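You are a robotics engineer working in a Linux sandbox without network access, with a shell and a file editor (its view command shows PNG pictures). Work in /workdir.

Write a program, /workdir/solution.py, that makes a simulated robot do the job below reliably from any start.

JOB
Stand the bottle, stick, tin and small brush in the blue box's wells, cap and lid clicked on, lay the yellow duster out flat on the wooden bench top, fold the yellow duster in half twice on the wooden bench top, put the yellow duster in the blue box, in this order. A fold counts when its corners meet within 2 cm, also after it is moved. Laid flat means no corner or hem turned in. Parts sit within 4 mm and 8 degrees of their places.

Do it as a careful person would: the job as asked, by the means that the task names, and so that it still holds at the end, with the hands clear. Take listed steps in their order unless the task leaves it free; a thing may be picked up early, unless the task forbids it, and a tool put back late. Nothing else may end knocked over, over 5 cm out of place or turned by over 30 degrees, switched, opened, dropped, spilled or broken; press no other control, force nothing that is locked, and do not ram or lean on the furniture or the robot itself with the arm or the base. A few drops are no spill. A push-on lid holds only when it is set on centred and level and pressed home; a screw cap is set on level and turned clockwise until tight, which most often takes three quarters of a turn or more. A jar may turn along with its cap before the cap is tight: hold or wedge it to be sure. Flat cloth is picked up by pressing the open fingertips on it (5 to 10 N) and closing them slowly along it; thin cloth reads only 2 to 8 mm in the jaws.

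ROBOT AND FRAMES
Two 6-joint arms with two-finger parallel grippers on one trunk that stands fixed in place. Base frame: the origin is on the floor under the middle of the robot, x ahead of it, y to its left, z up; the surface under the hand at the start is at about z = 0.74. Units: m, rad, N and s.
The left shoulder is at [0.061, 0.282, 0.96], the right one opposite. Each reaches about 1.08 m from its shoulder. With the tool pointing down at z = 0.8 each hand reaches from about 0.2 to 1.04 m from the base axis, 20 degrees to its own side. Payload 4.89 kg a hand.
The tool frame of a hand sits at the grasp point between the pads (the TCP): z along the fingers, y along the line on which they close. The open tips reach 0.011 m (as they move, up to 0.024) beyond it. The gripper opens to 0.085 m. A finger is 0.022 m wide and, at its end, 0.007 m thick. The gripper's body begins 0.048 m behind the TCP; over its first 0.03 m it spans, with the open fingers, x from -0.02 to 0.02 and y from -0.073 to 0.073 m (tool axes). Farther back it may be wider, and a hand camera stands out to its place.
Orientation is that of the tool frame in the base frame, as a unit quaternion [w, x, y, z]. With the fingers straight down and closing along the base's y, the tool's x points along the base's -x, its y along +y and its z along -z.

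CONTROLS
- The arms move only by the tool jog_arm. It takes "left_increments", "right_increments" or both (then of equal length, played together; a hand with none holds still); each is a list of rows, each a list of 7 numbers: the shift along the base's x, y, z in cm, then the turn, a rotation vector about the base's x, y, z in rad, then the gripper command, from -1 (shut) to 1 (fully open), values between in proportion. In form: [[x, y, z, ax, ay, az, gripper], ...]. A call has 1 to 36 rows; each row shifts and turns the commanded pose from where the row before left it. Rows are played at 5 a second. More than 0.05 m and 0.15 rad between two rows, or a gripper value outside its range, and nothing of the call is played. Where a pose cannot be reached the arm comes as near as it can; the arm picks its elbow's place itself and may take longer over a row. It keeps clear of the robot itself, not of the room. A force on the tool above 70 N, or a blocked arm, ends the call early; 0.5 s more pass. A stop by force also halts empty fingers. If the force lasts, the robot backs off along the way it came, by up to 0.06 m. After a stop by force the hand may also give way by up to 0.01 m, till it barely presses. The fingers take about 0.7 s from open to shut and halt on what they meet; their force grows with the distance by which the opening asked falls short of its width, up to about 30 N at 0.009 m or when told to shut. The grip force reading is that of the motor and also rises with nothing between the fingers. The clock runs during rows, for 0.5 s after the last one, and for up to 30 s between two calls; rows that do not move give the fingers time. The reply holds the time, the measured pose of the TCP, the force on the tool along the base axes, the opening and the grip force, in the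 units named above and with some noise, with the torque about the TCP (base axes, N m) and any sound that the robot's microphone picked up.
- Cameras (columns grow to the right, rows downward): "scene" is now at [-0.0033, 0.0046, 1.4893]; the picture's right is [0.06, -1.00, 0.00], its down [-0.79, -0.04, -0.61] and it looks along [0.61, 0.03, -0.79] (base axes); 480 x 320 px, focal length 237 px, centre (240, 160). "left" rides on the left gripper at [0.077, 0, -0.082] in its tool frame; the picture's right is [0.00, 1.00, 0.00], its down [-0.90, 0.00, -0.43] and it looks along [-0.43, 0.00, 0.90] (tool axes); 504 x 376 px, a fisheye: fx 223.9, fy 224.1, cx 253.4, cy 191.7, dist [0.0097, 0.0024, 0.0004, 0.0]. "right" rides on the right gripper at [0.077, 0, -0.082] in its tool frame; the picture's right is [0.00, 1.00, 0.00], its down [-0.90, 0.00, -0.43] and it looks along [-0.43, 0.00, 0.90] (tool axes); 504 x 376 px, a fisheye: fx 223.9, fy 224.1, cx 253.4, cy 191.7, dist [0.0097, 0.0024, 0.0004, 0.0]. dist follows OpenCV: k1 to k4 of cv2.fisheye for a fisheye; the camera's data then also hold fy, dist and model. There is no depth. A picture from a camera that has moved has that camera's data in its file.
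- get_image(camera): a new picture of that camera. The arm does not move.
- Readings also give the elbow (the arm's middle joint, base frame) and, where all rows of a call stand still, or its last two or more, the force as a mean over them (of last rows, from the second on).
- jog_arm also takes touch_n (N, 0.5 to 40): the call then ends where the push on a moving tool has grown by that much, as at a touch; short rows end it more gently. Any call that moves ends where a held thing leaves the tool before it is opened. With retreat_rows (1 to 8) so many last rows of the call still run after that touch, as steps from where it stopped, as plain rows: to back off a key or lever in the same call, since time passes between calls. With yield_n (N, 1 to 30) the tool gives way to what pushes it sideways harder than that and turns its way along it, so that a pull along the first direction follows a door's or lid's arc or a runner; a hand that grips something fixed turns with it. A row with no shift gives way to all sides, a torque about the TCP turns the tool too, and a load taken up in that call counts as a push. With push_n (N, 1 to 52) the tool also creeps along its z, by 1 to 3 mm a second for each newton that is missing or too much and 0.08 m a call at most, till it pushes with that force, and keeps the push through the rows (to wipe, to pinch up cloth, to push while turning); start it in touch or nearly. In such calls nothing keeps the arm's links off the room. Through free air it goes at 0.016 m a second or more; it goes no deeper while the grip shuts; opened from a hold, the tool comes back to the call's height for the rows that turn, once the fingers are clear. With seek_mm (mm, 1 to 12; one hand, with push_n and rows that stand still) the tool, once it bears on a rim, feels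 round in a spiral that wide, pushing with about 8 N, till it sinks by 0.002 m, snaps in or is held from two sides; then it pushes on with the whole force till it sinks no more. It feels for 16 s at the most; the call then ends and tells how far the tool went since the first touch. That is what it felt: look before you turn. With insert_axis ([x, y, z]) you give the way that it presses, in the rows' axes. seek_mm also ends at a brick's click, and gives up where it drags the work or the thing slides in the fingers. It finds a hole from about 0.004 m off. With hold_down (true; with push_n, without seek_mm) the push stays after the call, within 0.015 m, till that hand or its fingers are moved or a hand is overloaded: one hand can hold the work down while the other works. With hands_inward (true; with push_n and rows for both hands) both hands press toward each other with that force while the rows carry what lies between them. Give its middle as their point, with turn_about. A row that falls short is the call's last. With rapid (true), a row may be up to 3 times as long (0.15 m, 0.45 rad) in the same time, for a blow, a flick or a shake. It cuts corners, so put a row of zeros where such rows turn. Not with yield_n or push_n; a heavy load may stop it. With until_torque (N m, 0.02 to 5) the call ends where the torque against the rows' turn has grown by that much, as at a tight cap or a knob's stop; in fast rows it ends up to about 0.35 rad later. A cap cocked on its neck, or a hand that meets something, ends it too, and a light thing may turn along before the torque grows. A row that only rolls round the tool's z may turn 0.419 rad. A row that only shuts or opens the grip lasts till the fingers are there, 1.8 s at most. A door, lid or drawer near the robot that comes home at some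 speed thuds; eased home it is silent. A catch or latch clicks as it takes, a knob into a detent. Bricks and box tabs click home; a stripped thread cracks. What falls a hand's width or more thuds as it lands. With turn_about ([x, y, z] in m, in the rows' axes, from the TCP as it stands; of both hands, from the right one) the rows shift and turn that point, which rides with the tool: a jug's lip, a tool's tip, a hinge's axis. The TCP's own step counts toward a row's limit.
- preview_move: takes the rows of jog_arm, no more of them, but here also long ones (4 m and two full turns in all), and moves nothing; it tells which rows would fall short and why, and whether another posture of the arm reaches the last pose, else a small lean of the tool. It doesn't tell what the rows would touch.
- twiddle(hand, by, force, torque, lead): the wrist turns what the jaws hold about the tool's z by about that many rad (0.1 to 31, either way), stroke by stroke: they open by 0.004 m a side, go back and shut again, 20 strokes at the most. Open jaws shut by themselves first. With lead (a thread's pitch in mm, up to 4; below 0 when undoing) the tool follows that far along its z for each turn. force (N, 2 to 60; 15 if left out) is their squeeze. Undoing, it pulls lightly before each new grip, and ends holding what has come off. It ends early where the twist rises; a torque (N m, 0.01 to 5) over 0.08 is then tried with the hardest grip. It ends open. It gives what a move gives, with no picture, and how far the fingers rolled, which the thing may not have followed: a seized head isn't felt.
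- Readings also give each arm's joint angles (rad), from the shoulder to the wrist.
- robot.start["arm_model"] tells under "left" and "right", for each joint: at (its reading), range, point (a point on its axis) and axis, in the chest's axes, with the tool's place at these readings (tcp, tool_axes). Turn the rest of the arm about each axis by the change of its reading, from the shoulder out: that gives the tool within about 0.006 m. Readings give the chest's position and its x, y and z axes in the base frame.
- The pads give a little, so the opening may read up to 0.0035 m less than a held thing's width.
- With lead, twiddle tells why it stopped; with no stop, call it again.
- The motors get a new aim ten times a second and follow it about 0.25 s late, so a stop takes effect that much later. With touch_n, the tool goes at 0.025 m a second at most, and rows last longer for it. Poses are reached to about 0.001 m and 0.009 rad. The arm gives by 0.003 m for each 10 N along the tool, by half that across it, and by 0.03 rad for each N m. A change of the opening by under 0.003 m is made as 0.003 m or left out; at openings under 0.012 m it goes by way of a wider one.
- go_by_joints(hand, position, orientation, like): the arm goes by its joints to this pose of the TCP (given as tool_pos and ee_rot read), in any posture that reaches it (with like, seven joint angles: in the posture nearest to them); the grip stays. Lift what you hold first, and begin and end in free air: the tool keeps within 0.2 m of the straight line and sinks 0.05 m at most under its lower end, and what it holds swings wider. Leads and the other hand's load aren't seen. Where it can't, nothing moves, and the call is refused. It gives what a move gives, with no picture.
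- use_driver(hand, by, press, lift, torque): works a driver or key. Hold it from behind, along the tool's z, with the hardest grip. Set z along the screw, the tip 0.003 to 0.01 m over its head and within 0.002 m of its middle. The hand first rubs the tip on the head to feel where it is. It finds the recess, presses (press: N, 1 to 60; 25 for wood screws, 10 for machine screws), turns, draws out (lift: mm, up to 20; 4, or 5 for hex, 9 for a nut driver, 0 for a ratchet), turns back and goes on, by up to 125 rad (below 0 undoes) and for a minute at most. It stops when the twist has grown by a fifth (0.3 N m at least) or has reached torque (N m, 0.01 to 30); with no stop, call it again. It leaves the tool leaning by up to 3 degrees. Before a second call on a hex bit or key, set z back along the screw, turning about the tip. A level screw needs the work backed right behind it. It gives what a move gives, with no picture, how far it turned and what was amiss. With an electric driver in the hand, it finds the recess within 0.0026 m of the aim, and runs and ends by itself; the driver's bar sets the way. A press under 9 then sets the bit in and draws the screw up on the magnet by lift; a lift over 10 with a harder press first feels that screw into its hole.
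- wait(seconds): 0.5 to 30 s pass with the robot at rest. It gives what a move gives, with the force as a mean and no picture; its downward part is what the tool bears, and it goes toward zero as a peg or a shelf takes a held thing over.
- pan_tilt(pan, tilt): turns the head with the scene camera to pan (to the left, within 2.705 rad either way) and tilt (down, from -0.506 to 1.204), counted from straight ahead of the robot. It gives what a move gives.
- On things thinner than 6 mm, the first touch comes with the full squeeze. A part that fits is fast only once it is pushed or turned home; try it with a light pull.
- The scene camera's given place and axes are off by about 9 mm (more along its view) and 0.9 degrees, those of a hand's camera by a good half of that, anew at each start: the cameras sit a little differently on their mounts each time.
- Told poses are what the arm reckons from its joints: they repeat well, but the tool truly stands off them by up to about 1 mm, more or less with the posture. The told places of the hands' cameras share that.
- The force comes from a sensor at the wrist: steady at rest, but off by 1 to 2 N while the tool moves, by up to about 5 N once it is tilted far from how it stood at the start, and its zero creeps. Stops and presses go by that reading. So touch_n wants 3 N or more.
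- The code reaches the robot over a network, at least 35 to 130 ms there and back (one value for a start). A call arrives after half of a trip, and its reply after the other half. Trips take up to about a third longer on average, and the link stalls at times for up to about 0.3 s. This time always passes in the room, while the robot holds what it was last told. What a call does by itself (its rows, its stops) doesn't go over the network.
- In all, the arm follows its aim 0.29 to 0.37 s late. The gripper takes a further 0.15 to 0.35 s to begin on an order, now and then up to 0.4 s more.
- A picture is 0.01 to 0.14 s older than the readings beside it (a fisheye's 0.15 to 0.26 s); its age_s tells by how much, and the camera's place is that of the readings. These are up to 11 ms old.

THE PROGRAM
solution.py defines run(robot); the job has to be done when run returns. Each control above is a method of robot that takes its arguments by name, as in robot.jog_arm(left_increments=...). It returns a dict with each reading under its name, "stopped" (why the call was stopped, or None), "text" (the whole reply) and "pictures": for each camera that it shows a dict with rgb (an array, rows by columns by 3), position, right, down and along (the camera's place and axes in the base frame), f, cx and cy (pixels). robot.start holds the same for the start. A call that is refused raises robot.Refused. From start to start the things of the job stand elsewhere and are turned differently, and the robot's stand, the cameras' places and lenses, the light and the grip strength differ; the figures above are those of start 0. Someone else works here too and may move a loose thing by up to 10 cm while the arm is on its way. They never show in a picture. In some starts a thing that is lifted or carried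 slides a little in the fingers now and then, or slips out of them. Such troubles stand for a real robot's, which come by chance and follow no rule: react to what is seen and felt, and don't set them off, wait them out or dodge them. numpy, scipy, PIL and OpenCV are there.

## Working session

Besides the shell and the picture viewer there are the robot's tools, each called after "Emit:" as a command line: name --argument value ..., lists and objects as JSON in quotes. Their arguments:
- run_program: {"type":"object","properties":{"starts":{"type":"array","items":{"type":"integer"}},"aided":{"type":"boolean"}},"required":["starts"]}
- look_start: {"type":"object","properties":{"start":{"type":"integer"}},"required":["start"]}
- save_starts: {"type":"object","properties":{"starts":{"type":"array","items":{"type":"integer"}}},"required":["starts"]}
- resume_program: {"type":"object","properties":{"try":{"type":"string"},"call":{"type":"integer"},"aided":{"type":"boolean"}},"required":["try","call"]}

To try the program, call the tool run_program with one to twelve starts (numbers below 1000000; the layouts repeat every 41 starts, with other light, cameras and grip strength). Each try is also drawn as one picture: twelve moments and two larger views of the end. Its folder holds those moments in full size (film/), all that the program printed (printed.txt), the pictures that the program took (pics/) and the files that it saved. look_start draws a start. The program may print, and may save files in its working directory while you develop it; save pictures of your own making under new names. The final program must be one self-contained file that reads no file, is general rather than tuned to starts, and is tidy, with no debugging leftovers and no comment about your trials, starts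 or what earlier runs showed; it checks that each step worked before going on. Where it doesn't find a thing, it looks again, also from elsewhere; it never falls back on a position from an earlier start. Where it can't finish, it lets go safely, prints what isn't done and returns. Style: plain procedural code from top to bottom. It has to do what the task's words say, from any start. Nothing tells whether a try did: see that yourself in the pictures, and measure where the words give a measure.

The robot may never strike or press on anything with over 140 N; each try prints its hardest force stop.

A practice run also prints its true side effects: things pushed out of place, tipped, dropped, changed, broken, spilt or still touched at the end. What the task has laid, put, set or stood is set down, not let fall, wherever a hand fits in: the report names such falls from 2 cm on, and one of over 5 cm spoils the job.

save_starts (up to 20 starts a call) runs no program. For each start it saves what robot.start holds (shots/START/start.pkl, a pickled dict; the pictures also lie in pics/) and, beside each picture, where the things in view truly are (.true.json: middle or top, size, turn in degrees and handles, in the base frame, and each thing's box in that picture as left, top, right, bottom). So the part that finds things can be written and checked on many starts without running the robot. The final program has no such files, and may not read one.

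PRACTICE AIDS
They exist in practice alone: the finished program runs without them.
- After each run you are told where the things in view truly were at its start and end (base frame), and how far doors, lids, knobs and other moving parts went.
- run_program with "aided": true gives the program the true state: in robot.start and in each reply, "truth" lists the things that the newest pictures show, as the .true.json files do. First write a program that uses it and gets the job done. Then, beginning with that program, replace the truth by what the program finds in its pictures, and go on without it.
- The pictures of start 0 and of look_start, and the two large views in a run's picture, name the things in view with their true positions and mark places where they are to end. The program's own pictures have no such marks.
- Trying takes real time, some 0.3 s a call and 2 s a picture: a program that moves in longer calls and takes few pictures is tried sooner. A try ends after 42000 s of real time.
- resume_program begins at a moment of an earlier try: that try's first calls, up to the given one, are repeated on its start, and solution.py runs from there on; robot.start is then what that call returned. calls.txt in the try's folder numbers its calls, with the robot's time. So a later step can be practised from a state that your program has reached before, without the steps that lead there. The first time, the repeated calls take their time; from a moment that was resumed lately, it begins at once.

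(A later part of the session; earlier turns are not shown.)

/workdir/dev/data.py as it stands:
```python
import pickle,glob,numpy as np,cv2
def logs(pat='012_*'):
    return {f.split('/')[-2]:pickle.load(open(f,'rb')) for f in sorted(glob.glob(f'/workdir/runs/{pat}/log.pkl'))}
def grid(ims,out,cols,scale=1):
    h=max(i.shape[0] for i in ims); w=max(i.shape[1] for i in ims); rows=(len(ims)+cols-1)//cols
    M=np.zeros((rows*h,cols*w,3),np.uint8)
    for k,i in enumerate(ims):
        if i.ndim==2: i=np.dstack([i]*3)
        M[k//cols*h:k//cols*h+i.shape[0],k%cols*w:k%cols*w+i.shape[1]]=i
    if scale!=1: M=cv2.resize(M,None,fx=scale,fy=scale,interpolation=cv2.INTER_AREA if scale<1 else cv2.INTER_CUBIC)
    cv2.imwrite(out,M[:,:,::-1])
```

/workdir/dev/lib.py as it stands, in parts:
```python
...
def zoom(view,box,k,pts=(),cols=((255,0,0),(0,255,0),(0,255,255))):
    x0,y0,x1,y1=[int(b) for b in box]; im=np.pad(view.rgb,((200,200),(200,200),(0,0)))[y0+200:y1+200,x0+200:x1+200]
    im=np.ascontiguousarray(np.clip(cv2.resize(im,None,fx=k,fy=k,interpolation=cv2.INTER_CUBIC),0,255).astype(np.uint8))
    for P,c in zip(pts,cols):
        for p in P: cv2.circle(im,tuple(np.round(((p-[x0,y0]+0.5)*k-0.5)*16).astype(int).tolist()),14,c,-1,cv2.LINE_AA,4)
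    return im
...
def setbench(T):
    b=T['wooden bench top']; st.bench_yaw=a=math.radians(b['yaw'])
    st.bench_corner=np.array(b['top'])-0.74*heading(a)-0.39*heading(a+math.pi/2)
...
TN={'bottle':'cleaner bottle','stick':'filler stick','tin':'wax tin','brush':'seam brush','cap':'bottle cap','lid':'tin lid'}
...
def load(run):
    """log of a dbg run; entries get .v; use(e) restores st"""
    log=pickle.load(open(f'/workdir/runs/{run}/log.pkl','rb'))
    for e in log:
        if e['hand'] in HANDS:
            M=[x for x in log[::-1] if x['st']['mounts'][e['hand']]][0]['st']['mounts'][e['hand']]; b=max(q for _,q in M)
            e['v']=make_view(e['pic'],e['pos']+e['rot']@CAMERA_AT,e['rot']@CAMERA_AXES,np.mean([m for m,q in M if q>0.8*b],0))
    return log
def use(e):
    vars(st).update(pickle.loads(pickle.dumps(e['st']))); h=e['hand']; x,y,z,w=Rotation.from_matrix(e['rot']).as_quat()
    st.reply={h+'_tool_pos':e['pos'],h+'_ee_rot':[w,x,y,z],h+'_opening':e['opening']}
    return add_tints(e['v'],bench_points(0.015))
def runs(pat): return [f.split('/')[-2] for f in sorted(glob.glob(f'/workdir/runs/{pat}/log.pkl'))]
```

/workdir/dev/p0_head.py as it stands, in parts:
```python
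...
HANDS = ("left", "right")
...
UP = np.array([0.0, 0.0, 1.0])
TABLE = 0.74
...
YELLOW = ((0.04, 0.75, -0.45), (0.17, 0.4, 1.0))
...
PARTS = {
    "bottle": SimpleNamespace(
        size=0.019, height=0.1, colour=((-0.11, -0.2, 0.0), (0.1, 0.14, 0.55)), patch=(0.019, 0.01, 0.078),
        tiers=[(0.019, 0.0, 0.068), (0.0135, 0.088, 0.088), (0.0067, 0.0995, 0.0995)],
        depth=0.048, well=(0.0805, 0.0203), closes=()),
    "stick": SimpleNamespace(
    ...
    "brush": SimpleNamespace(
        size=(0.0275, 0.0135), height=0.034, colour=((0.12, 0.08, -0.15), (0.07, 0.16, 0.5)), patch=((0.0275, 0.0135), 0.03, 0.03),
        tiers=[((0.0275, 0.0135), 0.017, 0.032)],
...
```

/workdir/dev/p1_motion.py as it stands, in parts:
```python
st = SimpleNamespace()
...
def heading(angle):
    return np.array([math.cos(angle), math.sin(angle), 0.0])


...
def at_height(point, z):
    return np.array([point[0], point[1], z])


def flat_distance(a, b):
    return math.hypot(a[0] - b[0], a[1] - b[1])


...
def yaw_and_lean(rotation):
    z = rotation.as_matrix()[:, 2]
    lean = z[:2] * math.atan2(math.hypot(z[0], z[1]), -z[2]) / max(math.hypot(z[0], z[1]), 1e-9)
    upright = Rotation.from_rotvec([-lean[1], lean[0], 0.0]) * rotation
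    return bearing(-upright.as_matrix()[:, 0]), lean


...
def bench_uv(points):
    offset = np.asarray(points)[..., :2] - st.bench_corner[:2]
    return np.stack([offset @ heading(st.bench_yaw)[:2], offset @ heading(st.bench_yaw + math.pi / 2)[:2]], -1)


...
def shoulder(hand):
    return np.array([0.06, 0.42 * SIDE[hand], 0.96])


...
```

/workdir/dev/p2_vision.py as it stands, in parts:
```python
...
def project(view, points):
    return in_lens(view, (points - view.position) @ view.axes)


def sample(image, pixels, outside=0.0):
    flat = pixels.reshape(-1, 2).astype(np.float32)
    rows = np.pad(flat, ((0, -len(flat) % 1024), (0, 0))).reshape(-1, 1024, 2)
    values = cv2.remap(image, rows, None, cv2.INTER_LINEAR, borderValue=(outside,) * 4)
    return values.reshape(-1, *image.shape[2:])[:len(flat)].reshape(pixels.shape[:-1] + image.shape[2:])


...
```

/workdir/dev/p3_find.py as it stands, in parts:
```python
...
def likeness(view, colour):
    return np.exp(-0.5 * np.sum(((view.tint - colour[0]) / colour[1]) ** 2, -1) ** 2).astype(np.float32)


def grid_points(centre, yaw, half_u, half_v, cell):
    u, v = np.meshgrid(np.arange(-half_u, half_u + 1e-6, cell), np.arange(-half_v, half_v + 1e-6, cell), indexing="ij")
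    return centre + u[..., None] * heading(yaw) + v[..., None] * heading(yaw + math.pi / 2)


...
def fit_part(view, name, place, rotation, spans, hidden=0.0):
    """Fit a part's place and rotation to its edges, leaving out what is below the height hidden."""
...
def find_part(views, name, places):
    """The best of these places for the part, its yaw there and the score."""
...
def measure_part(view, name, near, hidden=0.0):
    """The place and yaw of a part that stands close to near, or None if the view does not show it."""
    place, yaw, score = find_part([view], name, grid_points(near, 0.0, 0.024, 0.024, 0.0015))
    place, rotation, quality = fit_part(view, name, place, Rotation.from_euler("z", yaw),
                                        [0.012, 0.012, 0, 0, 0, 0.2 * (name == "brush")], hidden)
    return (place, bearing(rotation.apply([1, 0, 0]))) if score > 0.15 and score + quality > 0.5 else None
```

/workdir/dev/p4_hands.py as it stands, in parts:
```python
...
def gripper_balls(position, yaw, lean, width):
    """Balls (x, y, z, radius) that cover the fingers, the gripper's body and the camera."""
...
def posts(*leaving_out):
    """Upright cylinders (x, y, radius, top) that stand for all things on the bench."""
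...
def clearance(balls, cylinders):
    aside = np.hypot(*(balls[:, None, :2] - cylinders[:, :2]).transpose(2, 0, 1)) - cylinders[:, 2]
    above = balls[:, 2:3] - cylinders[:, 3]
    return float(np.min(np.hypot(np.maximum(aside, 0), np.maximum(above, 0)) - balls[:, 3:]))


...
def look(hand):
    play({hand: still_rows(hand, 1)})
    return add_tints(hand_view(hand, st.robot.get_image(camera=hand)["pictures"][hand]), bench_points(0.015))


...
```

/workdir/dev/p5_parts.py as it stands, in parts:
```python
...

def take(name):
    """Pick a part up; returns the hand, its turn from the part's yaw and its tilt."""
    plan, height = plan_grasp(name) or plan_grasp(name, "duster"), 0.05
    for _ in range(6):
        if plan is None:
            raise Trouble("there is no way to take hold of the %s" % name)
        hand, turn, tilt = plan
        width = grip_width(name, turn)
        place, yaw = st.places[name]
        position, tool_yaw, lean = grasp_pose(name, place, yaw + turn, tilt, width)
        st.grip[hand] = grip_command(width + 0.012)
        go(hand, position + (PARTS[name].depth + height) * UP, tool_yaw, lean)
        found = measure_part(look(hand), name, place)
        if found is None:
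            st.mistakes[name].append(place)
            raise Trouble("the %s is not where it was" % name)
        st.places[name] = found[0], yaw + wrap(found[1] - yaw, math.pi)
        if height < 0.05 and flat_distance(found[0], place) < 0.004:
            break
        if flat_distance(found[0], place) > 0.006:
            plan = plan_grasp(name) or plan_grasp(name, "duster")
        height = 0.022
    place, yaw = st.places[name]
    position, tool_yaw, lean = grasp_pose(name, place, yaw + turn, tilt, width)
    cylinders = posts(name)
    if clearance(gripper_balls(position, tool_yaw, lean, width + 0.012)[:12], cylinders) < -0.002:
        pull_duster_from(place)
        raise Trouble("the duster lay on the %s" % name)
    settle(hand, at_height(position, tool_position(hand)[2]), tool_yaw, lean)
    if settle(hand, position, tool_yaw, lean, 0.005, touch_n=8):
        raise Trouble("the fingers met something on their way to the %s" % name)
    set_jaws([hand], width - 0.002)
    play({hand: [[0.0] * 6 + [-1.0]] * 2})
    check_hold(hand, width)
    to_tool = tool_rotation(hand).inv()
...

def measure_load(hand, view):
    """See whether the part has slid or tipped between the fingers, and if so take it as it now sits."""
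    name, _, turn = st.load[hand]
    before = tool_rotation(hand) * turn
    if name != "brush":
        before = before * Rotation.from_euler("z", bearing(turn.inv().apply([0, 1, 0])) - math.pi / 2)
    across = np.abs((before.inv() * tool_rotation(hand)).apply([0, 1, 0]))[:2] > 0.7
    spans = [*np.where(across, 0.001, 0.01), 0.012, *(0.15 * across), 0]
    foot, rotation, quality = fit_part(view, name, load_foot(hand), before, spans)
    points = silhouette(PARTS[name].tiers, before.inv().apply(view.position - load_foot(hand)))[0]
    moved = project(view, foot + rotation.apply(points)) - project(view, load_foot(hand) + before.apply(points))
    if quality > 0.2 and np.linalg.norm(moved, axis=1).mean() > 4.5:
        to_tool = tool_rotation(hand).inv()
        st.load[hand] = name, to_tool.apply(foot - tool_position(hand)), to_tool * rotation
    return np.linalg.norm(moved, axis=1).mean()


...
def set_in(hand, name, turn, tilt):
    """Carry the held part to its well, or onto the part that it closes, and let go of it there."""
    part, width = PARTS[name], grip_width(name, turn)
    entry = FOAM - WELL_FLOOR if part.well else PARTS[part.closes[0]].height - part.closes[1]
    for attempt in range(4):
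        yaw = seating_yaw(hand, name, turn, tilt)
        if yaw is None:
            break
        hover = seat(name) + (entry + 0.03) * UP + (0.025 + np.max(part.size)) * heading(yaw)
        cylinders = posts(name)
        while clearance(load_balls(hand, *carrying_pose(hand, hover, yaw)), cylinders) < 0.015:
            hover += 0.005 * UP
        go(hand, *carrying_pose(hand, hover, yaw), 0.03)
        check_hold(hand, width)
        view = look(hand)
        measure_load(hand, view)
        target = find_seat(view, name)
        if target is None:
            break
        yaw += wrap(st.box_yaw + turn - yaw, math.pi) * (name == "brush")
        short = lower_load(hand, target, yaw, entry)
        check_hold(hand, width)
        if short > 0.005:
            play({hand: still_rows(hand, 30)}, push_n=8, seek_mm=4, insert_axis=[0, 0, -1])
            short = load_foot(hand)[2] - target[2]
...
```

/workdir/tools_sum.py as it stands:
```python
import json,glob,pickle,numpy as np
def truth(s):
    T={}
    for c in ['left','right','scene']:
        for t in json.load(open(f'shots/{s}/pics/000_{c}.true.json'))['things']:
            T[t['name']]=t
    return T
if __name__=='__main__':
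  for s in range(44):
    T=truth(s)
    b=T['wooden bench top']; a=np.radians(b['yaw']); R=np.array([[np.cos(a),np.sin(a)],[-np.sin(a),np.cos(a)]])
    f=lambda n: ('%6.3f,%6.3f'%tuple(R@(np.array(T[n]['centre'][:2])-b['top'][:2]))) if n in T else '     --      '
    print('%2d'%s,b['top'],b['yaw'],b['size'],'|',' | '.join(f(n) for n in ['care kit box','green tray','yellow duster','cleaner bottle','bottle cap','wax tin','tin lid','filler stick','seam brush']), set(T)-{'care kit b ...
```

Emit:
run_program --starts '[2,5,10,20,22,25,26,30,32,33,37,40]' --aided true

```text
start 2: the program ran to its end; ended at 356 s after 209 calls; force stops 0; side effects: none; picture: runs/040_start2/film.png
truly, at the start (base frame, m): cleaner bottle middle [0.597, 0.216, 0.79], turned -53.0 degrees; filler stick middle [0.89, 0.126, 0.769], turned -162.0 degrees; wax tin middle [0.71, 0.031, 0.759], turned -15.0 degrees; seam brush middle [0.829, -0.189, 0.757], turned 104.0 degrees; bottle cap middle [0.617, 0.126, 0.753], turned -45.0 degrees; tin lid middle [0.919, 0.04, 0.745], turned 136.0 degrees; yellow duster middle [0.703, 0.175, 0.758], its own corners [[0.724, 0.231, 0.75], [0.797, 0.217, 0.745], [0.631, 0.114, 0.741], [0.606, 0.177, 0.741]], 26% lying open; wooden bench top top [1.1, -0.272, 0.74], turned -45.0 degrees; blue box top [0.507, -0.012, 0.744], turned -45.0 degrees; care kit box middle [0.534, -0.039, 0.756], turned -45.0 degrees; green tray middle [0.672, -0.29, 0.752], turned -45.0 degrees
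truly, at the end (base frame, m): cleaner bottle middle [0.67, -0.064, 0.804], turned 8.0 degrees; filler stick middle [0.635, -0.099, 0.783], turned -101.0 degrees; wax tin middle [0.597, -0.139, 0.773], turned 59.0 degrees; seam brush middle [0.554, -0.18, 0.771], turned -45.0 degrees; bottle cap middle [0.67, -0.064, 0.846], turned 10.0 degrees; tin lid middle [0.597, -0.139, 0.79], turned -161.0 degrees; yellow duster middle [0.74, 0.183, 0.756], its own corners [[0.74, 0.234, 0.749], [0.814, 0.24, 0.741], [0.669, 0.117, 0.741], [0.666, 0.193, 0.744]], 23% lying open; wooden bench top top [1.1, -0.272, 0.74], turned -45.0 degrees; blue box top [0.507, -0.012, 0.744], turned -45.0 degrees; green tray middle [0.672, -0.29, 0.752], turned -45.0 degrees
[14 23s] survey [('cap', 10)]
cap: the duster lay on the cap
[165 285s] cap short 7.1
  [166] STOP stopped in row 12 (left hand): it sank and bears again, or is held from two sides; the com
  [174] heard: snap
[192 326s] lid load moved 4.6 [0.7, -0.4, -4.5] tilt 0.5 err [0.1, 0.1] 0
  [204] heard: snap

start 5: the program ran to its end; ended at 326 s after 190 calls; force stops 0; side effects: none; picture: runs/040_start5/film.png
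truly, at the start (base frame, m): cleaner bottle middle [0.88, 0.007, 0.79], turned -112.0 degrees; filler stick middle [0.581, 0.223, 0.769], turned 16.0 degrees; wax tin middle [0.64, 0.021, 0.759], turned -37.0 degrees; seam brush middle [0.816, 0.138, 0.757], turned 113.0 degrees; bottle cap middle [0.761, -0.177, 0.753], turned -145.0 degrees; tin lid middle [0.819, -0.069, 0.745], turned -42.0 degrees; yellow duster middle [0.666, 0.14, 0.758], its own corners [[0.689, 0.196, 0.75], [0.762, 0.182, 0.744], [0.594, 0.081, 0.741], [0.569, 0.142, 0.741]], 26% lying open; wooden bench top top [1.064, -0.307, 0.74], turned -45.0 degrees; blue box top [0.471, -0.047, 0.744], turned -45.0 degrees; green tray middle [0.636, -0.325, 0.752], turned -45.0 degrees; care kit box middle [0.499, -0.074, 0.756], turned -45.0 degrees
truly, at the end (base frame, m): cleaner bottle middle [0.642, -0.095, 0.804], turned -52.0 degrees; filler stick middle [0.605, -0.132, 0.783], turned 61.0 degrees; wax tin middle [0.566, -0.172, 0.773], turned 83.0 degrees; seam brush middle [0.523, -0.215, 0.771], turned 135.0 degrees; bottle cap middle [0.642, -0.095, 0.846], turned -115.0 degrees; tin lid middle [0.566, -0.172, 0.79], turned 34.0 degrees; yellow duster middle [0.666, 0.139, 0.757], its own corners [[0.689, 0.196, 0.75], [0.762, 0.182, 0.744], [0.594, 0.08, 0.741], [0.569, 0.142, 0.741]], 26% lying open; wooden bench top top [1.064, -0.307, 0.74], turned -45.0 degrees; blue box top [0.477, -0.046, 0.744], turned -45.0 degrees; green tray middle [0.636, -0.325, 0.752], turned -45.0 degrees
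[103 176s] brush load moved 6.1 [1.4, 0.1, -3.5] tilt 10.3 err [-1.7, 2.4] 0
[107 182s] brush short 14.0
[112 203s] brush load moved 4.9 [-4.0, -0.0, 5.5] tilt 5.9 err [-2.3, 1.9] 10
  [150] heard: snap
  [185] heard: snap

start 10: the program ran to its end; ended at 339 s after 190 calls; force stops 0; side effects: none; picture: runs/040_start10/film.png
truly, at the start (base frame, m): cleaner bottle middle [0.548, 0.176, 0.79], turned -42.0 degrees; filler stick middle [0.755, -0.18, 0.769], turned -65.0 degrees; wax tin middle [0.709, 0.051, 0.759], turned -56.0 degrees; seam brush middle [1.03, 0.12, 0.757], turned -90.0 degrees; bottle cap middle [0.687, 0.3, 0.753], turned -42.0 degrees; tin lid middle [0.859, -0.028, 0.745], turned 31.0 degrees; yellow duster middle [0.702, 0.175, 0.757], its own corners [[0.724, 0.231, 0.75], [0.797, 0.217, 0.744], [0.629, 0.116, 0.741], [0.605, 0.178, 0.741]], 26% lying open; wooden bench top top [1.1, -0.272, 0.74], turned -45.0 degrees; blue box top [0.507, -0.012, 0.744], turned -45.0 degrees; care kit box middle [0.534, -0.039, 0.756], turned -45.0 degrees; green tray middle [0.672, -0.29, 0.752], turned -45.0 degrees
truly, at the end (base frame, m): cleaner bottle middle [0.679, -0.063, 0.804], turned 20.0 degrees; filler stick middle [0.642, -0.098, 0.783], turned -35.0 degrees; wax tin middle [0.601, -0.137, 0.773], turned 66.0 degrees; seam brush middle [0.562, -0.179, 0.771], turned -45.0 degrees; bottle cap middle [0.679, -0.063, 0.846], turned 61.0 degrees; tin lid middle [0.601, -0.137, 0.79], turned 60.0 degrees; yellow duster middle [0.702, 0.175, 0.757], its own corners [[0.724, 0.231, 0.75], [0.797, 0.217, 0.744], [0.629, 0.116, 0.741], [0.605, 0.178, 0.741]], 26% lying open; wooden bench top top [1.1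, -0.272, 0.74], turned -45.0 degrees; blue box top [0.515, -0.011, 0.744], turned -46.0 degrees; green tray middle [0.672, -0.29, 0.752], turned -45.0 degrees
[110 178s] brush short 16.5
[138 232s] cap short 7.1
  [149] heard: snap
[174 299s] lid short 5.6
  [185] heard: snap

start 20: the program ran to its end; ended at 330 s after 184 calls; force stops 0; side effects: none; picture: runs/040_start20/film.png
truly, at the start (base frame, m): cleaner bottle middle [0.653, 0.211, 0.79], turned 153.0 degrees; filler stick middle [0.992, 0.058, 0.769], turned 97.0 degrees; wax tin middle [0.666, -0.007, 0.759], turned -60.0 degrees; seam brush middle [0.961, -0.141, 0.757], turned -65.0 degrees; bottle cap middle [0.754, -0.246, 0.753], turned -10.0 degrees; tin lid middle [0.912, 0.062, 0.745], turned 38.0 degrees; yellow duster middle [0.702, 0.105, 0.758], its own corners [[0.724, 0.16, 0.75], [0.797, 0.146, 0.744], [0.628, 0.046, 0.741], [0.605, 0.107, 0.741]], 25% lying open; wooden bench top top [1.1, -0.343, 0.74], turned -45.0 degrees; blue box top [0.507, -0.082, 0.744], turned -45.0 degrees; green tray middle [0.672, -0.36, 0.752], turned -45.0 degrees; care kit box middle [0.534, -0.109, 0.756], turned -45.0 degrees
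truly, at the end (base frame, m): cleaner bottle middle [0.672, -0.133, 0.804], turned -163.0 degrees; filler stick middle [0.636, -0.17, 0.783], turned 158.0 degrees; wax tin middle [0.596, -0.21, 0.773], turned 82.0 degrees; seam brush middle [0.553, -0.251, 0.771], turned 135.0 degrees; bottle cap middle [0.672, -0.133, 0.846], turned 35.0 degrees; tin lid middle [0.596, -0.21, 0.79], turned 99.0 degrees; yellow duster middle [0.702, 0.104, 0.757], its own corners [[0.724, 0.16, 0.75], [0.797, 0.146, 0.744], [0.629, 0.045, 0.741], [0.605, 0.107, 0.741]], 27% lying open; wooden bench top top [1.1, -0.343, 0.74], turned -45.0 degrees; blue box top [0.508, -0.083, 0.744], turned -45.0 degrees; green tray middle [0.672, -0.36, 0.752], turned -45.0 degrees
  [23] STOP stopped in row 1 (left hand): the held thing left the tool; the commanded pose is now the 
  [138] heard: snap
[162 278s] lid short 10.6
[167 299s] lid load moved 5.6 [-0.8, -0.2, 5.5] tilt 1.6 err [0.9, 1.1] 1
  [179] heard: snap

start 22: the program ran to its end; ended at 341 s after 200 calls; force stops 0; side effects: none; picture: runs/040_start22/film.png
truly, at the start (base frame, m): cleaner bottle middle [0.585, 0.141, 0.79], turned 117.0 degrees; filler stick middle [0.648, 0.208, 0.769], turned 138.0 degrees; wax tin middle [0.704, 0.039, 0.759], turned -45.0 degrees; seam brush middle [1.016, 0.092, 0.757], turned -32.0 degrees; bottle cap middle [0.831, -0.111, 0.753], turned -137.0 degrees; tin lid middle [0.808, -0.037, 0.745], turned 29.0 degrees; yellow duster middle [0.737, 0.141, 0.758], its own corners [[0.76, 0.196, 0.75], [0.832, 0.182, 0.744], [0.662, 0.083, 0.741], [0.64, 0.142, 0.741]], 25% lying open; wooden bench top top [1.135, -0.307, 0.74], turned -45.0 degrees; blue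 box top [0.542, -0.047, 0.744], turned -45.0 degrees; green tray middle [0.707, -0.325, 0.752], turned -45.0 degrees; care kit box middle [0.569, -0.074, 0.756], turned -45.0 degrees
truly, at the end (base frame, m): cleaner bottle middle [0.708, -0.098, 0.804], turned -163.0 degrees; filler stick middle [0.671, -0.134, 0.783], turned -162.0 degrees; wax tin middle [0.632, -0.173, 0.773], turned 75.0 degrees; seam brush middle [0.59, -0.217, 0.772], turned -45.0 degrees; bottle cap middle [0.708, -0.098, 0.846], turned -105.0 degrees; tin lid middle [0.632, -0.173, 0.79], turned 105.0 degrees; yellow duster middle [0.737, 0.138, 0.757], its own corners [[0.76, 0.196, 0.75], [0.832, 0.182, 0.744], [0.659, 0.07, 0.741], [0.64, 0.142, 0.741]], 27% lying open; wooden bench top top [1.135, -0.307, 0.74], turned -45.0 degrees; blue box top [0.542, -0.047, 0.744], turned -45.0 degrees; green tray middle [0.707, -0.325, 0.752], turned -45.0 degrees
brush: the brush is not where it was
[109 179s] survey [('bru', 24)]
[122 208s] brush load moved 30.3 [0.0, 0.0, 0.0] tilt 0.0 err [-1.6, 2.2] 0
[151 252s] cap short 7.1
  [160] heard: snap
  [195] heard: snap

start 25: the program ran to its end; ended at 492 s after 262 calls; force stops 0; side effects: none; picture: runs/040_start25/film.png
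truly, at the start (base frame, m): cleaner bottle middle [0.382, 0.117, 0.79], turned 173.0 degrees; filler stick middle [0.756, 0.436, 0.769], turned -3.0 degrees; wax tin middle [0.582, 0.132, 0.759], turned 6.0 degrees; seam brush middle [0.806, 0.264, 0.757], turned -50.0 degrees; bottle cap middle [0.702, 0.312, 0.753], turned -136.0 degrees; tin lid middle [0.795, 0.066, 0.745], turned 122.0 degrees; yellow duster middle [0.473, 0.22, 0.757], its own corners [[0.449, 0.275, 0.75], [0.51, 0.317, 0.744], [0.463, 0.127, 0.741], [0.402, 0.153, 0.741]], 26% lying open; wooden bench top top [1.07, 0.185, 0.74], turned 0.0 degrees; blue box top [0.466, -0.05, 0.744], turned 0.0 degrees; green tray middle [0.78, -0.13, 0.752], turned 0.0 degrees; care kit box middle [0.505, -0.05, 0.756], turned 0.0 degrees
truly, at the end (base frame, m): cleaner bottle middle [0.619, 0.028, 0.804], turned -66.0 degrees; filler stick middle [0.618, -0.022, 0.783], turned 145.0 degrees; wax tin middle [0.619, -0.076, 0.773], turned 110.0 degrees; seam brush middle [0.619, -0.137, 0.771], turned -180.0 degrees; bottle cap middle [0.619, 0.028, 0.846], turned -46.0 degrees; tin lid middle [0.619, -0.076, 0.79], turned -133.0 degrees; yellow duster middle [0.473, 0.22, 0.757], its own corners [[0.449, 0.275, 0.75], [0.51, 0.317, 0.744], [0.463, 0.127, 0.741], [0.402, 0.153, 0.741]], 26% lying open; wooden bench top top [1.07, 0.185, 0.74], turned 0.0 degrees; blue box top [0.467, -0.051, 0.744], turned 0.0 degrees
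[56 96s] stick load moved 4.6 [-12.5, -0.1, 8.5] tilt 2.9 err [-0.0, 13.2] 1
[61 106s] stick short 10.4
[66 128s] stick load moved 1.8 [0.0, 0.0, 0.0] tilt 0.0 err [-0.5, 11.6] 2
[73 140s] stick short 10.5
[78 161s] stick load moved 3.3 [0.0, 0.0, 0.0] tilt 0.0 err [-0.4, 11.8] 2
[83 172s] stick short 10.4
[88 193s] stick load moved 0.2 [0.0, 0.0, 0.0] tilt 0.0 err [-0.4, 11.7] 2
[93 203s] stick short 10.3
stick: the stick did not go in
[102 232s] stick short -6.5
[213 416s] cap short 7.0
  [214] STOP stopped in row 12 (left hand): it sank and bears again, or is held from two sides; the com
  [223] heard: snap
[247 467s] lid short 6.7
  [248] STOP stopped in row 16 (left hand): it sank and bears again, or is held from two sides; the com
  [257] heard: snap

start 26: the program ran to its end; ended at 379 s after 202 calls; force stops 0; side effects: none; picture: runs/040_start26/film.png
truly, at the start (base frame, m): cleaner bottle middle [0.577, 0.207, 0.79], turned -41.0 degrees; filler stick middle [0.796, -0.139, 0.769], turned -92.0 degrees; wax tin middle [0.616, -0.016, 0.759], turned -47.0 degrees; seam brush middle [0.671, -0.185, 0.757], turned 140.0 degrees; bottle cap middle [1.032, 0.063, 0.753], turned 94.0 degrees; tin lid middle [0.743, -0.008, 0.745], turned 13.0 degrees; yellow duster middle [0.631, 0.104, 0.757], its own corners [[0.654, 0.16, 0.75], [0.726, 0.146, 0.744], [0.559, 0.045, 0.741], [0.534, 0.107, 0.741]], 26% lying open; wooden bench top top [1.029, -0.343, 0.74], turned -45.0 degrees; blue box top [0.436, -0.082, 0.744], turned -45.0 degrees; care kit box middle [0.463, -0.11, 0.756], turned -45.0 degrees; green tray middle [0.601, -0.361, 0.752], turned -45.0 degrees
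truly, at the end (base frame, m): cleaner bottle middle [0.605, -0.136, 0.804], turned 29.0 degrees; filler stick middle [0.568, -0.171, 0.783], turned -62.0 degrees; wax tin middle [0.529, -0.209, 0.773], turned 94.0 degrees; seam brush middle [0.489, -0.253, 0.771], turned 135.0 degrees; bottle cap middle [0.605, -0.136, 0.846], turned 152.0 degrees; tin lid middle [0.529, -0.209, 0.79], turned 89.0 degrees; yellow duster middle [0.631, 0.104, 0.757], its own corners [[0.654, 0.16, 0.75], [0.726, 0.146, 0.744], [0.559, 0.045, 0.741], [0.534, 0.107, 0.741]], 27% lying open; wooden bench top top [1.029, -0.343, 0.74], turned -45.0 degrees; blue box top [0.44, -0.084, 0.744], turned -45.0 degrees; green tray middle [0.601, -0.361, 0.752], turned -45.0 degrees; care kit box middle [0.467, -0.112, 0.756], turned -45.0 degrees
brush: the brush is not where it was
[124 216s] brush load moved 4.9 [-0.1, -0.0, -2.0] tilt 9.7 err [0.5, 1.3] 0
[130 225s] brush short 10.0
[155 277s] cap short 7.3
  [164] heard: snap
[188 341s] lid short 6.0
  [197] heard: snap

start 30: the program ran to its end; ended at 307 s after 178 calls; force stops 0; side effects: none; picture: runs/040_start30/film.png
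truly, at the start (base frame, m): cleaner bottle middle [0.555, 0.175, 0.79], turned -40.0 degrees; filler stick middle [0.494, 0.09, 0.769], turned -41.0 degrees; wax tin middle [0.889, -0.014, 0.759], turned 92.0 degrees; seam brush middle [0.788, 0.077, 0.757], turned 100.0 degrees; bottle cap middle [0.859, -0.178, 0.753], turned 28.0 degrees; tin lid middle [0.705, -0.229, 0.745], turned -52.0 degrees; yellow duster middle [0.631, 0.104, 0.757], its own corners [[0.654, 0.16, 0.75], [0.726, 0.146, 0.744], [0.559, 0.045, 0.741], [0.534, 0.107, 0.741]], 26% lying open; wooden bench top top [1.029, -0.343, 0.74], turned -45.0 degrees; blue box top [0.436, -0.082, 0.744], turned -45.0 degrees; green tray middle [0.601, -0.361, 0.752], turned -45.0 degrees; care kit box middle [0.463, -0.11, 0.756], turned -45.0 degrees
truly, at the end (base frame, m): cleaner bottle middle [0.605, -0.133, 0.804], turned 20.0 degrees; filler stick middle [0.569, -0.17, 0.783], turned 35.0 degrees; wax tin middle [0.527, -0.209, 0.773], turned 146.0 degrees; seam brush middle [0.488, -0.253, 0.772], turned 136.0 degrees; bottle cap middle [0.605, -0.133, 0.846], turned 59.0 degrees; tin lid middle [0.527, -0.209, 0.79], turned -7.0 degrees; yellow duster middle [0.631, 0.104, 0.757], its own corners [[0.654, 0.16, 0.75], [0.726, 0.146, 0.744], [0.559, 0.045, 0.741], [0.534, 0.107, 0.741]], 26% lying open; wooden bench top top [1.029, -0.343, 0.74], turned -45.0 degrees; blue box top [0.44, -0.084, 0.744], turned -45.0 degrees; green tray middle [0.601, -0.361, 0.752], turned -45.0 degrees
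  [140] heard: snap
[164 268s] lid short 5.3
  [173] heard: snap

start 32: the program ran to its end; ended at 404 s after 220 calls; force stops 0; side effects: none; picture: runs/040_start32/film.png
truly, at the start (base frame, m): cleaner bottle middle [0.528, 0.125, 0.79], turned 125.0 degrees; filler stick middle [0.809, -0.014, 0.769], turned 104.0 degrees; wax tin middle [0.919, 0.035, 0.759], turned 154.0 degrees; seam brush middle [0.729, -0.137, 0.757], turned -137.0 degrees; bottle cap middle [0.589, 0.051, 0.753], turned -44.0 degrees; tin lid middle [0.663, 0.006, 0.745], turned -35.0 degrees; yellow duster middle [0.666, 0.14, 0.758], its own corners [[0.689, 0.196, 0.75], [0.762, 0.181, 0.744], [0.595, 0.082, 0.741], [0.569, 0.142, 0.741]], 26% lying open; wooden bench top top [1.064, -0.307, 0.74], turned -45.0 degrees; blue box top [0.471, -0.047, 0.744], turned -45.0 degrees; green tray middle [0.636, -0.325, 0.752], turned -45.0 degrees; care kit box middle [0.499, -0.074, 0.756], turned -45.0 degrees
truly, at the end (base frame, m): cleaner bottle middle [0.636, -0.103, 0.804], turned -164.0 degrees; filler stick middle [0.598, -0.138, 0.783], turned 164.0 degrees; wax tin middle [0.56, -0.178, 0.773], turned -147.0 degrees; seam brush middle [0.515, -0.216, 0.772], turned 135.0 degrees; bottle cap middle [0.636, -0.103, 0.846], turned -26.0 degrees; tin lid middle [0.56, -0.178, 0.79], turned 38.0 degrees; yellow duster middle [0.68, 0.164, 0.754], its own corners [[0.701, 0.213, 0.752], [0.773, 0.195, 0.741], [0.604, 0.108, 0.741], [0.567, 0.147, 0.744]], 26% lying open; wooden bench top top [1.064, -0.307, 0.74], turned -45.0 degrees; blue box top [0.471, -0.05, 0.744], turned -45.0 degrees; green tray middle [0.636, -0.325, 0.752], turned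 -45.0 degrees
[107 182s] brush load moved 4.7 [0.2, -0.1, -2.4] tilt 9.3 err [0.2, 0.3] 0
[113 192s] brush short 10.2
cap: the duster lay on the cap
[171 310s] cap short 6.8
  [180] heard: snap
  [215] heard: snap

start 33: the program ran to its end; ended at 310 s after 184 calls; force stops 0; side effects: none; picture: runs/040_start33/film.png
truly, at the start (base frame, m): cleaner bottle middle [0.567, 0.209, 0.79], turned 6.0 degrees; filler stick middle [1.001, 0.117, 0.769], turned -62.0 degrees; wax tin middle [0.792, 0.076, 0.759], turned -46.0 degrees; seam brush middle [0.947, 0.039, 0.757], turned 174.0 degrees; bottle cap middle [0.621, 0.089, 0.753], turned -46.0 degrees; tin lid middle [0.813, -0.11, 0.745], turned 137.0 degrees; yellow duster middle [0.702, 0.175, 0.758], its own corners [[0.724, 0.231, 0.75], [0.797, 0.217, 0.744], [0.63, 0.117, 0.741], [0.605, 0.177, 0.741]], 26% lying open; wooden bench top top [1.1, -0.272, 0.74], turned -45.0 degrees; blue box top [0.507, -0.012, 0.744], turned -45.0 degrees; care kit box middle [0.534, -0.039, 0.756], turned -45.0 degrees; green tray middle [0.672, -0.29, 0.752], turned -45.0 degrees
truly, at the end (base frame, m): cleaner bottle middle [0.671, -0.064, 0.804], turned 77.0 degrees; filler stick middle [0.635, -0.099, 0.783], turned -2.0 degrees; wax tin middle [0.597, -0.138, 0.773], turned 12.0 degrees; seam brush middle [0.554, -0.182, 0.772], turned 135.0 degrees; bottle cap middle [0.671, -0.064, 0.846], turned -19.0 degrees; tin lid middle [0.597, -0.138, 0.79], turned 167.0 degrees; yellow duster middle [0.691, 0.061, 0.761], its own corners [[0.677, 0.223, 0.741], [0.769, 0.164, 0.741], [0.68, -0.106, 0.772], [0.613, 0.06, 0.767]], 37% lying open; wooden bench top top [1.1, -0.272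, 0.74], turned -45.0 degrees; blue box top [0.507, -0.012, 0.744], turned -45.0 degrees; green tray middle [0.672, -0.29, 0.752], turned -45.0 degrees
[112 184s] brush short 4.2
[138 220s] cap short 7.1
  [147] heard: snap
  [179] heard: snap

start 37: the program ran to its end; ended at 282 s after 183 calls; force stops 0; side effects: none; picture: runs/040_start37/film.png
truly, at the start (base frame, m): cleaner bottle middle [0.773, 0.068, 0.79], turned -93.0 degrees; filler stick middle [0.865, -0.001, 0.769], turned -41.0 degrees; wax tin middle [0.808, 0.159, 0.759], turned -60.0 degrees; seam brush middle [0.937, 0.035, 0.757], turned 135.0 degrees; bottle cap middle [0.582, 0.13, 0.753], turned -44.0 degrees; tin lid middle [0.767, -0.203, 0.745], turned -119.0 degrees; yellow duster middle [0.702, 0.175, 0.757], its own corners [[0.724, 0.231, 0.75], [0.797, 0.217, 0.744], [0.629, 0.116, 0.741], [0.605, 0.178, 0.741]], 26% lying open; wooden bench top top [1.1, -0.272, 0.74], turned -45.0 degrees; blue box top [0.507, -0.012, 0.744], turned -45.0 degrees; care kit box middle [0.534, -0.039, 0.756], turned -45.0 degrees; green tray middle [0.672, -0.29, 0.752], turned -45.0 degrees
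truly, at the end (base frame, m): cleaner bottle middle [0.672, -0.063, 0.804], turned -33.0 degrees; filler stick middle [0.635, -0.098, 0.783], turned 19.0 degrees; wax tin middle [0.597, -0.137, 0.773], turned 0.0 degrees; seam brush middle [0.554, -0.182, 0.772], turned 135.0 degrees; bottle cap middle [0.672, -0.063, 0.846], turned -14.0 degrees; tin lid middle [0.597, -0.137, 0.79], turned -74.0 degrees; yellow duster middle [0.702, 0.175, 0.757], its own corners [[0.724, 0.231, 0.75], [0.797, 0.217, 0.744], [0.629, 0.116, 0.741], [0.605, 0.178, 0.741]], 26% lying open; wooden bench top top [1.1, -0.272, 0.74], turned -45.0 degrees; blue box top [0.507, -0.012, 0.744], turned -45.0 degrees; green tray middle [0.672, -0.29, 0.752], turned -45.0 degrees
  [144] heard: snap
  [178] heard: snap

start 40: the program ran to its end; ended at 287 s after 178 calls; force stops 0; side effects: none; picture: runs/040_start40/film.png
truly, at the start (base frame, m): cleaner bottle middle [0.808, -0.133, 0.79], turned -158.0 degrees; filler stick middle [0.742, -0.217, 0.769], turned -78.0 degrees; wax tin middle [0.806, 0.092, 0.759], turned -58.0 degrees; seam brush middle [0.83, -0.036, 0.757], turned 27.0 degrees; bottle cap middle [0.684, 0.048, 0.753], turned -80.0 degrees; tin lid middle [0.73, -0.003, 0.745], turned -42.0 degrees; yellow duster middle [0.702, 0.174, 0.757], its own corners [[0.724, 0.231, 0.75], [0.797, 0.217, 0.744], [0.629, 0.116, 0.741], [0.605, 0.178, 0.741]], 27% lying open; wooden bench top top [1.1, -0.272, 0.74], turned -45.0 degrees; blue box top [0.507, -0.012, 0.744], turned -45.0 degrees; care kit box middle [0.534, -0.039, 0.756], turned -45.0 degrees; green tray middle [0.672, -0.29, 0.752], turned -45.0 degrees
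truly, at the end (base frame, m): cleaner bottle middle [0.674, -0.062, 0.804], turned -128.0 degrees; filler stick middle [0.639, -0.098, 0.783], turned -33.0 degrees; wax tin middle [0.6, -0.137, 0.773], turned 2.0 degrees; seam brush middle [0.557, -0.182, 0.771], turned -45.0 degrees; bottle cap middle [0.674, -0.062, 0.846], turned 40.0 degrees; tin lid middle [0.6, -0.137, 0.79], turned 3.0 degrees; yellow duster middle [0.702, 0.174, 0.757], its own corners [[0.724, 0.231, 0.75], [0.797, 0.217, 0.744], [0.629, 0.116, 0.741], [0.605, 0.178, 0.741]], 27% lying open; wooden bench top top [1.1, -0.272, 0.74], turned -45.0 degrees; blue box top [0.509, -0.012, 0.744], turned -45.0 degrees; green tray middle [0.672, -0.29, 0.752], turned -45.0 degrees
[101 164s] brush load moved 6.3 [1.5, -0.0, -2.5] tilt 9.8 err [-1.2, 1.8] 1
[104 170s] brush short 10.6
  [139] heard: snap
  [173] heard: snap
```

```bash
cd /workdir/dev; cat > t11.py <<'E'
from lib import *
for run in runs(sys.argv[1]):
  log=load(run); out=[]
  for n in PARTS:
    last=None
    for e in log:
        if TN[n] not in e['fresh']: continue
        if any(e['st']['load'][h] and e['st']['load'][h][0]==n for h in HANDS): break
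        c=np.array(e['truth'][TN[n]]['centre'])
        if last is not None and np.linalg.norm(c-last)>0.003: out.append((n,e['call'],e['tag'][:12],(1000*(c-last)).round().tolist()))
        last=c
  if out: print(run,out)
E
python3 t11.py '0[34][90]*'; rm -f /tmp/m.png; python3 - <<'E'
from lib import *
ims=[]
for run,f in [('040_start22',lambda e:e['tag'].startswith('take') and e['st']['done'][-1:]==['tin']),('040_start26',lambda e:e['tag'].startswith('take') and e['st']['done'][-1:]==['tin']),('040_start25',lambda e:e['tag'].startswith('set_in') and e['call']<60 and e['st']['done']),('040_start33',lambda e:e['tag'].startswith('take') and e['st']['done'][-1:]==['brush'])]:
  es=[e for e in load(run) if f(e)][:3]
  for e in es:
    v=use(e); n=list(PARTS)[len(st.done)]; c=np.array(e['truth'][TN[n]]['centre'])
    ims.append(zoom(v,(150,90,350,290),1.5,[[project(v,c)],[project(v,st.places[n][0]+0.017*UP)]])); print(run,e['call'],n)
grid(ims,'/tmp/m.png',5)
E
```

```text
040_start26 [('brush', 97, 'take/pack_pa', [-14.0, -57.0, 0.0])]
040_start22 91 brush
040_start22 94 brush
040_start22 112 brush
040_start26 97 brush
040_start26 114 brush
040_start26 117 brush
040_start25 56 stick
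040_start33 121 cap
040_start33 124 cap
```

View /tmp/m.png

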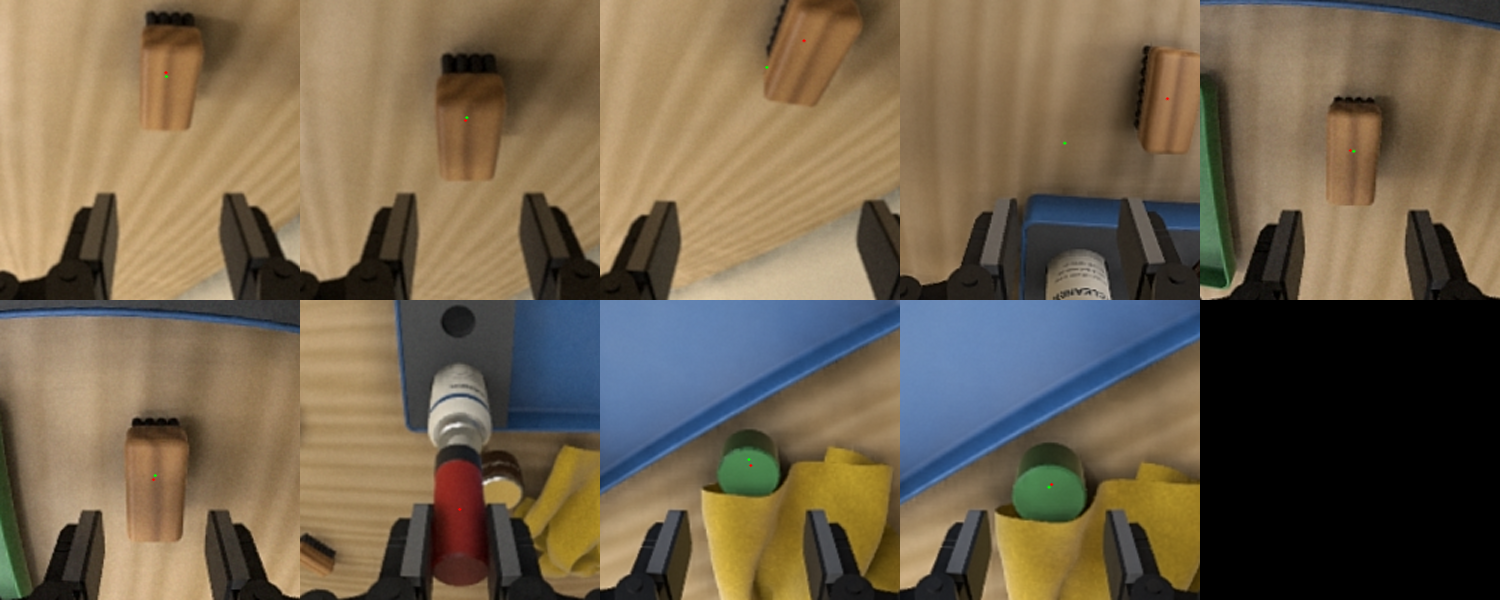

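```bash
cd /workdir/dev; python3 - <<'E'
s=open('p5_parts.py').read()
s=s.replace('''    for attempt in range(4):
        yaw = seating_yaw''','''    for attempt in range(2):
        yaw = seating_yaw''').replace('''        measure_load(hand, view)
''','''        if attempt:
            measure_load(hand, view)
''').replace('''    return np.linalg.norm(moved, axis=1).mean()
''','')
s=s.replace('''        found = measure_part(look(hand), name, place)
        if found is None:''','''        view = look(hand)
        found = measure_part(view, name, place)
        if found is None:''')
s=s.replace('''    cylinders = posts(name)
    if clearance(gripper_balls(position, tool_yaw, lean, width + 0.012)[:12], cylinders) < -0.002:
''','''    if cloth_at_fingers(view, place + (PARTS[name].height - PARTS[name].depth / 2) * UP, tool_yaw, width):
''')
s=s.replace('''def take(name):''','''def cloth_at_fingers(view, middle, yaw, width):
    """Whether the view shows the duster where the fingers would close on a part."""
    swept = [grid_points(middle + side * (width / 2 + 0.003) * heading(yaw + math.pi / 2), yaw, 0.012, 0.006, 0.003)
             for side in (-1, 1)]
    return any(np.nanmean(sample(likeness(view, YELLOW), project(view, points))) > 0.08 for points in swept)


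def take(name):''')
open('p5_parts.py','w').write(s)
s=open('p0_head.py').read()
s=s.replace('((0.12, 0.08, -0.15), (0.07, 0.16, 0.5))','((0.16, 0.1, -0.25), (0.105, 0.2, 0.65))')
open('p0_head.py','w').write(s)
E
cat > t12.py <<'E'
from lib import *
from collections import defaultdict
R=defaultdict(list)
for run in runs(sys.argv[1]):
  for e in load(run):
    if not e['tag'].startswith('take'): continue
    v=use(e); n=list(PARTS)[len(st.done)]; c=at_height(e['truth'][TN[n]]['centre'],TABLE); p=PARTS[n]
    if flat_distance(c,st.places[n][0])>0.02: continue
    place,yaw,score=find_part([v],n,grid_points(st.places[n][0],0.0,0.024,0.024,0.0015))
    f,r,q=fit_part(v,n,place,Rotation.from_euler("z",yaw),[0.012,0.012,0,0,0,0.2*(n=="brush")])
    R[n].append([1000*flat_distance(f,c),score,q])
    y=yaw_and_lean(Rotation.from_matrix(e['rot']))[0]
    if cloth_at_fingers(v,c+(p.height-p.depth/2)*UP,y,e['opening']-0.012): print(run[9:],n,end='; ')
print()
for n,x in R.items(): x=np.array(x); print(n,len(x),'err',np.sort(x[:,0])[-3:],'score',np.sort(x[:,1])[:3],'q',np.sort(x[:,2])[:3])
E
python3 t12.py '040*'; python3 - <<'E'
from lib import *
import os
os.chdir('/workdir'); sys.path.insert(0,'/workdir')
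from tools_sum import truth
from collections import defaultdict
D=defaultdict(list)
for s in range(41):
    setbench(truth(s)); D[tuple(np.round(np.r_[bench_uv(shoulder('left')),bench_uv(shoulder('right'))],2).tolist())].append(s)
for k,v in sorted(D.items()): print(k,v)
E
```

```text
2 bottle; 2 bottle; 2 cap; 2 cap; 20 bottle; 20 bottle; 25 bottle; 25 bottle; 26 bottle; 26 bottle; 30 bottle; 30 bottle; 30 stick; 32 bottle; 32 cap; 32 cap; 33 bottle; 33 bottle; 33 cap; 33 cap; 
bottle 24 err [1.66 2.   2.42] score [0.24 0.29 0.49] q [0.25 0.29 0.32]
stick 26 err [1.4  2.12 2.16] score [0.5  0.51 0.52] q [0.5  0.57 0.58]
tin 24 err [1.84 2.17 2.2 ] score [0.5  0.52 0.56] q [0.25 0.29 0.32]
brush 25 err [2.35 2.43 3.15] score [0.44 0.46 0.46] q [0.22 0.28 0.28]
cap 28 err [1.47 1.66 1.91] score [0.4  0.41 0.53] q [0.27 0.29 0.31]
lid 24 err [1.65 1.75 1.86] score [0.67 0.67 0.71] q [0.14 0.21 0.24]
(-0.58, 0.19, 0.01, -0.4) [39]
(-0.53, 0.14, 0.06, -0.45) [18, 22]
(-0.53, 0.19, 0.06, -0.4) [3, 20]
(-0.53, 0.24, 0.06, -0.35) [1]
(-0.48, 0.14, 0.11, -0.45) [2, 7, 9, 10, 11, 15, 16, 17, 21, 23, 27, 28, 33, 34, 35, 37, 40]
(-0.48, 0.19, 0.11, -0.4) [0, 5, 6, 19, 29, 32]
(-0.48, 0.24, 0.11, -0.35) [4, 8, 12, 13, 14, 24, 26, 30, 31, 36, 38]
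(-0.27, 0.62, -0.27, -0.22) [25]
```

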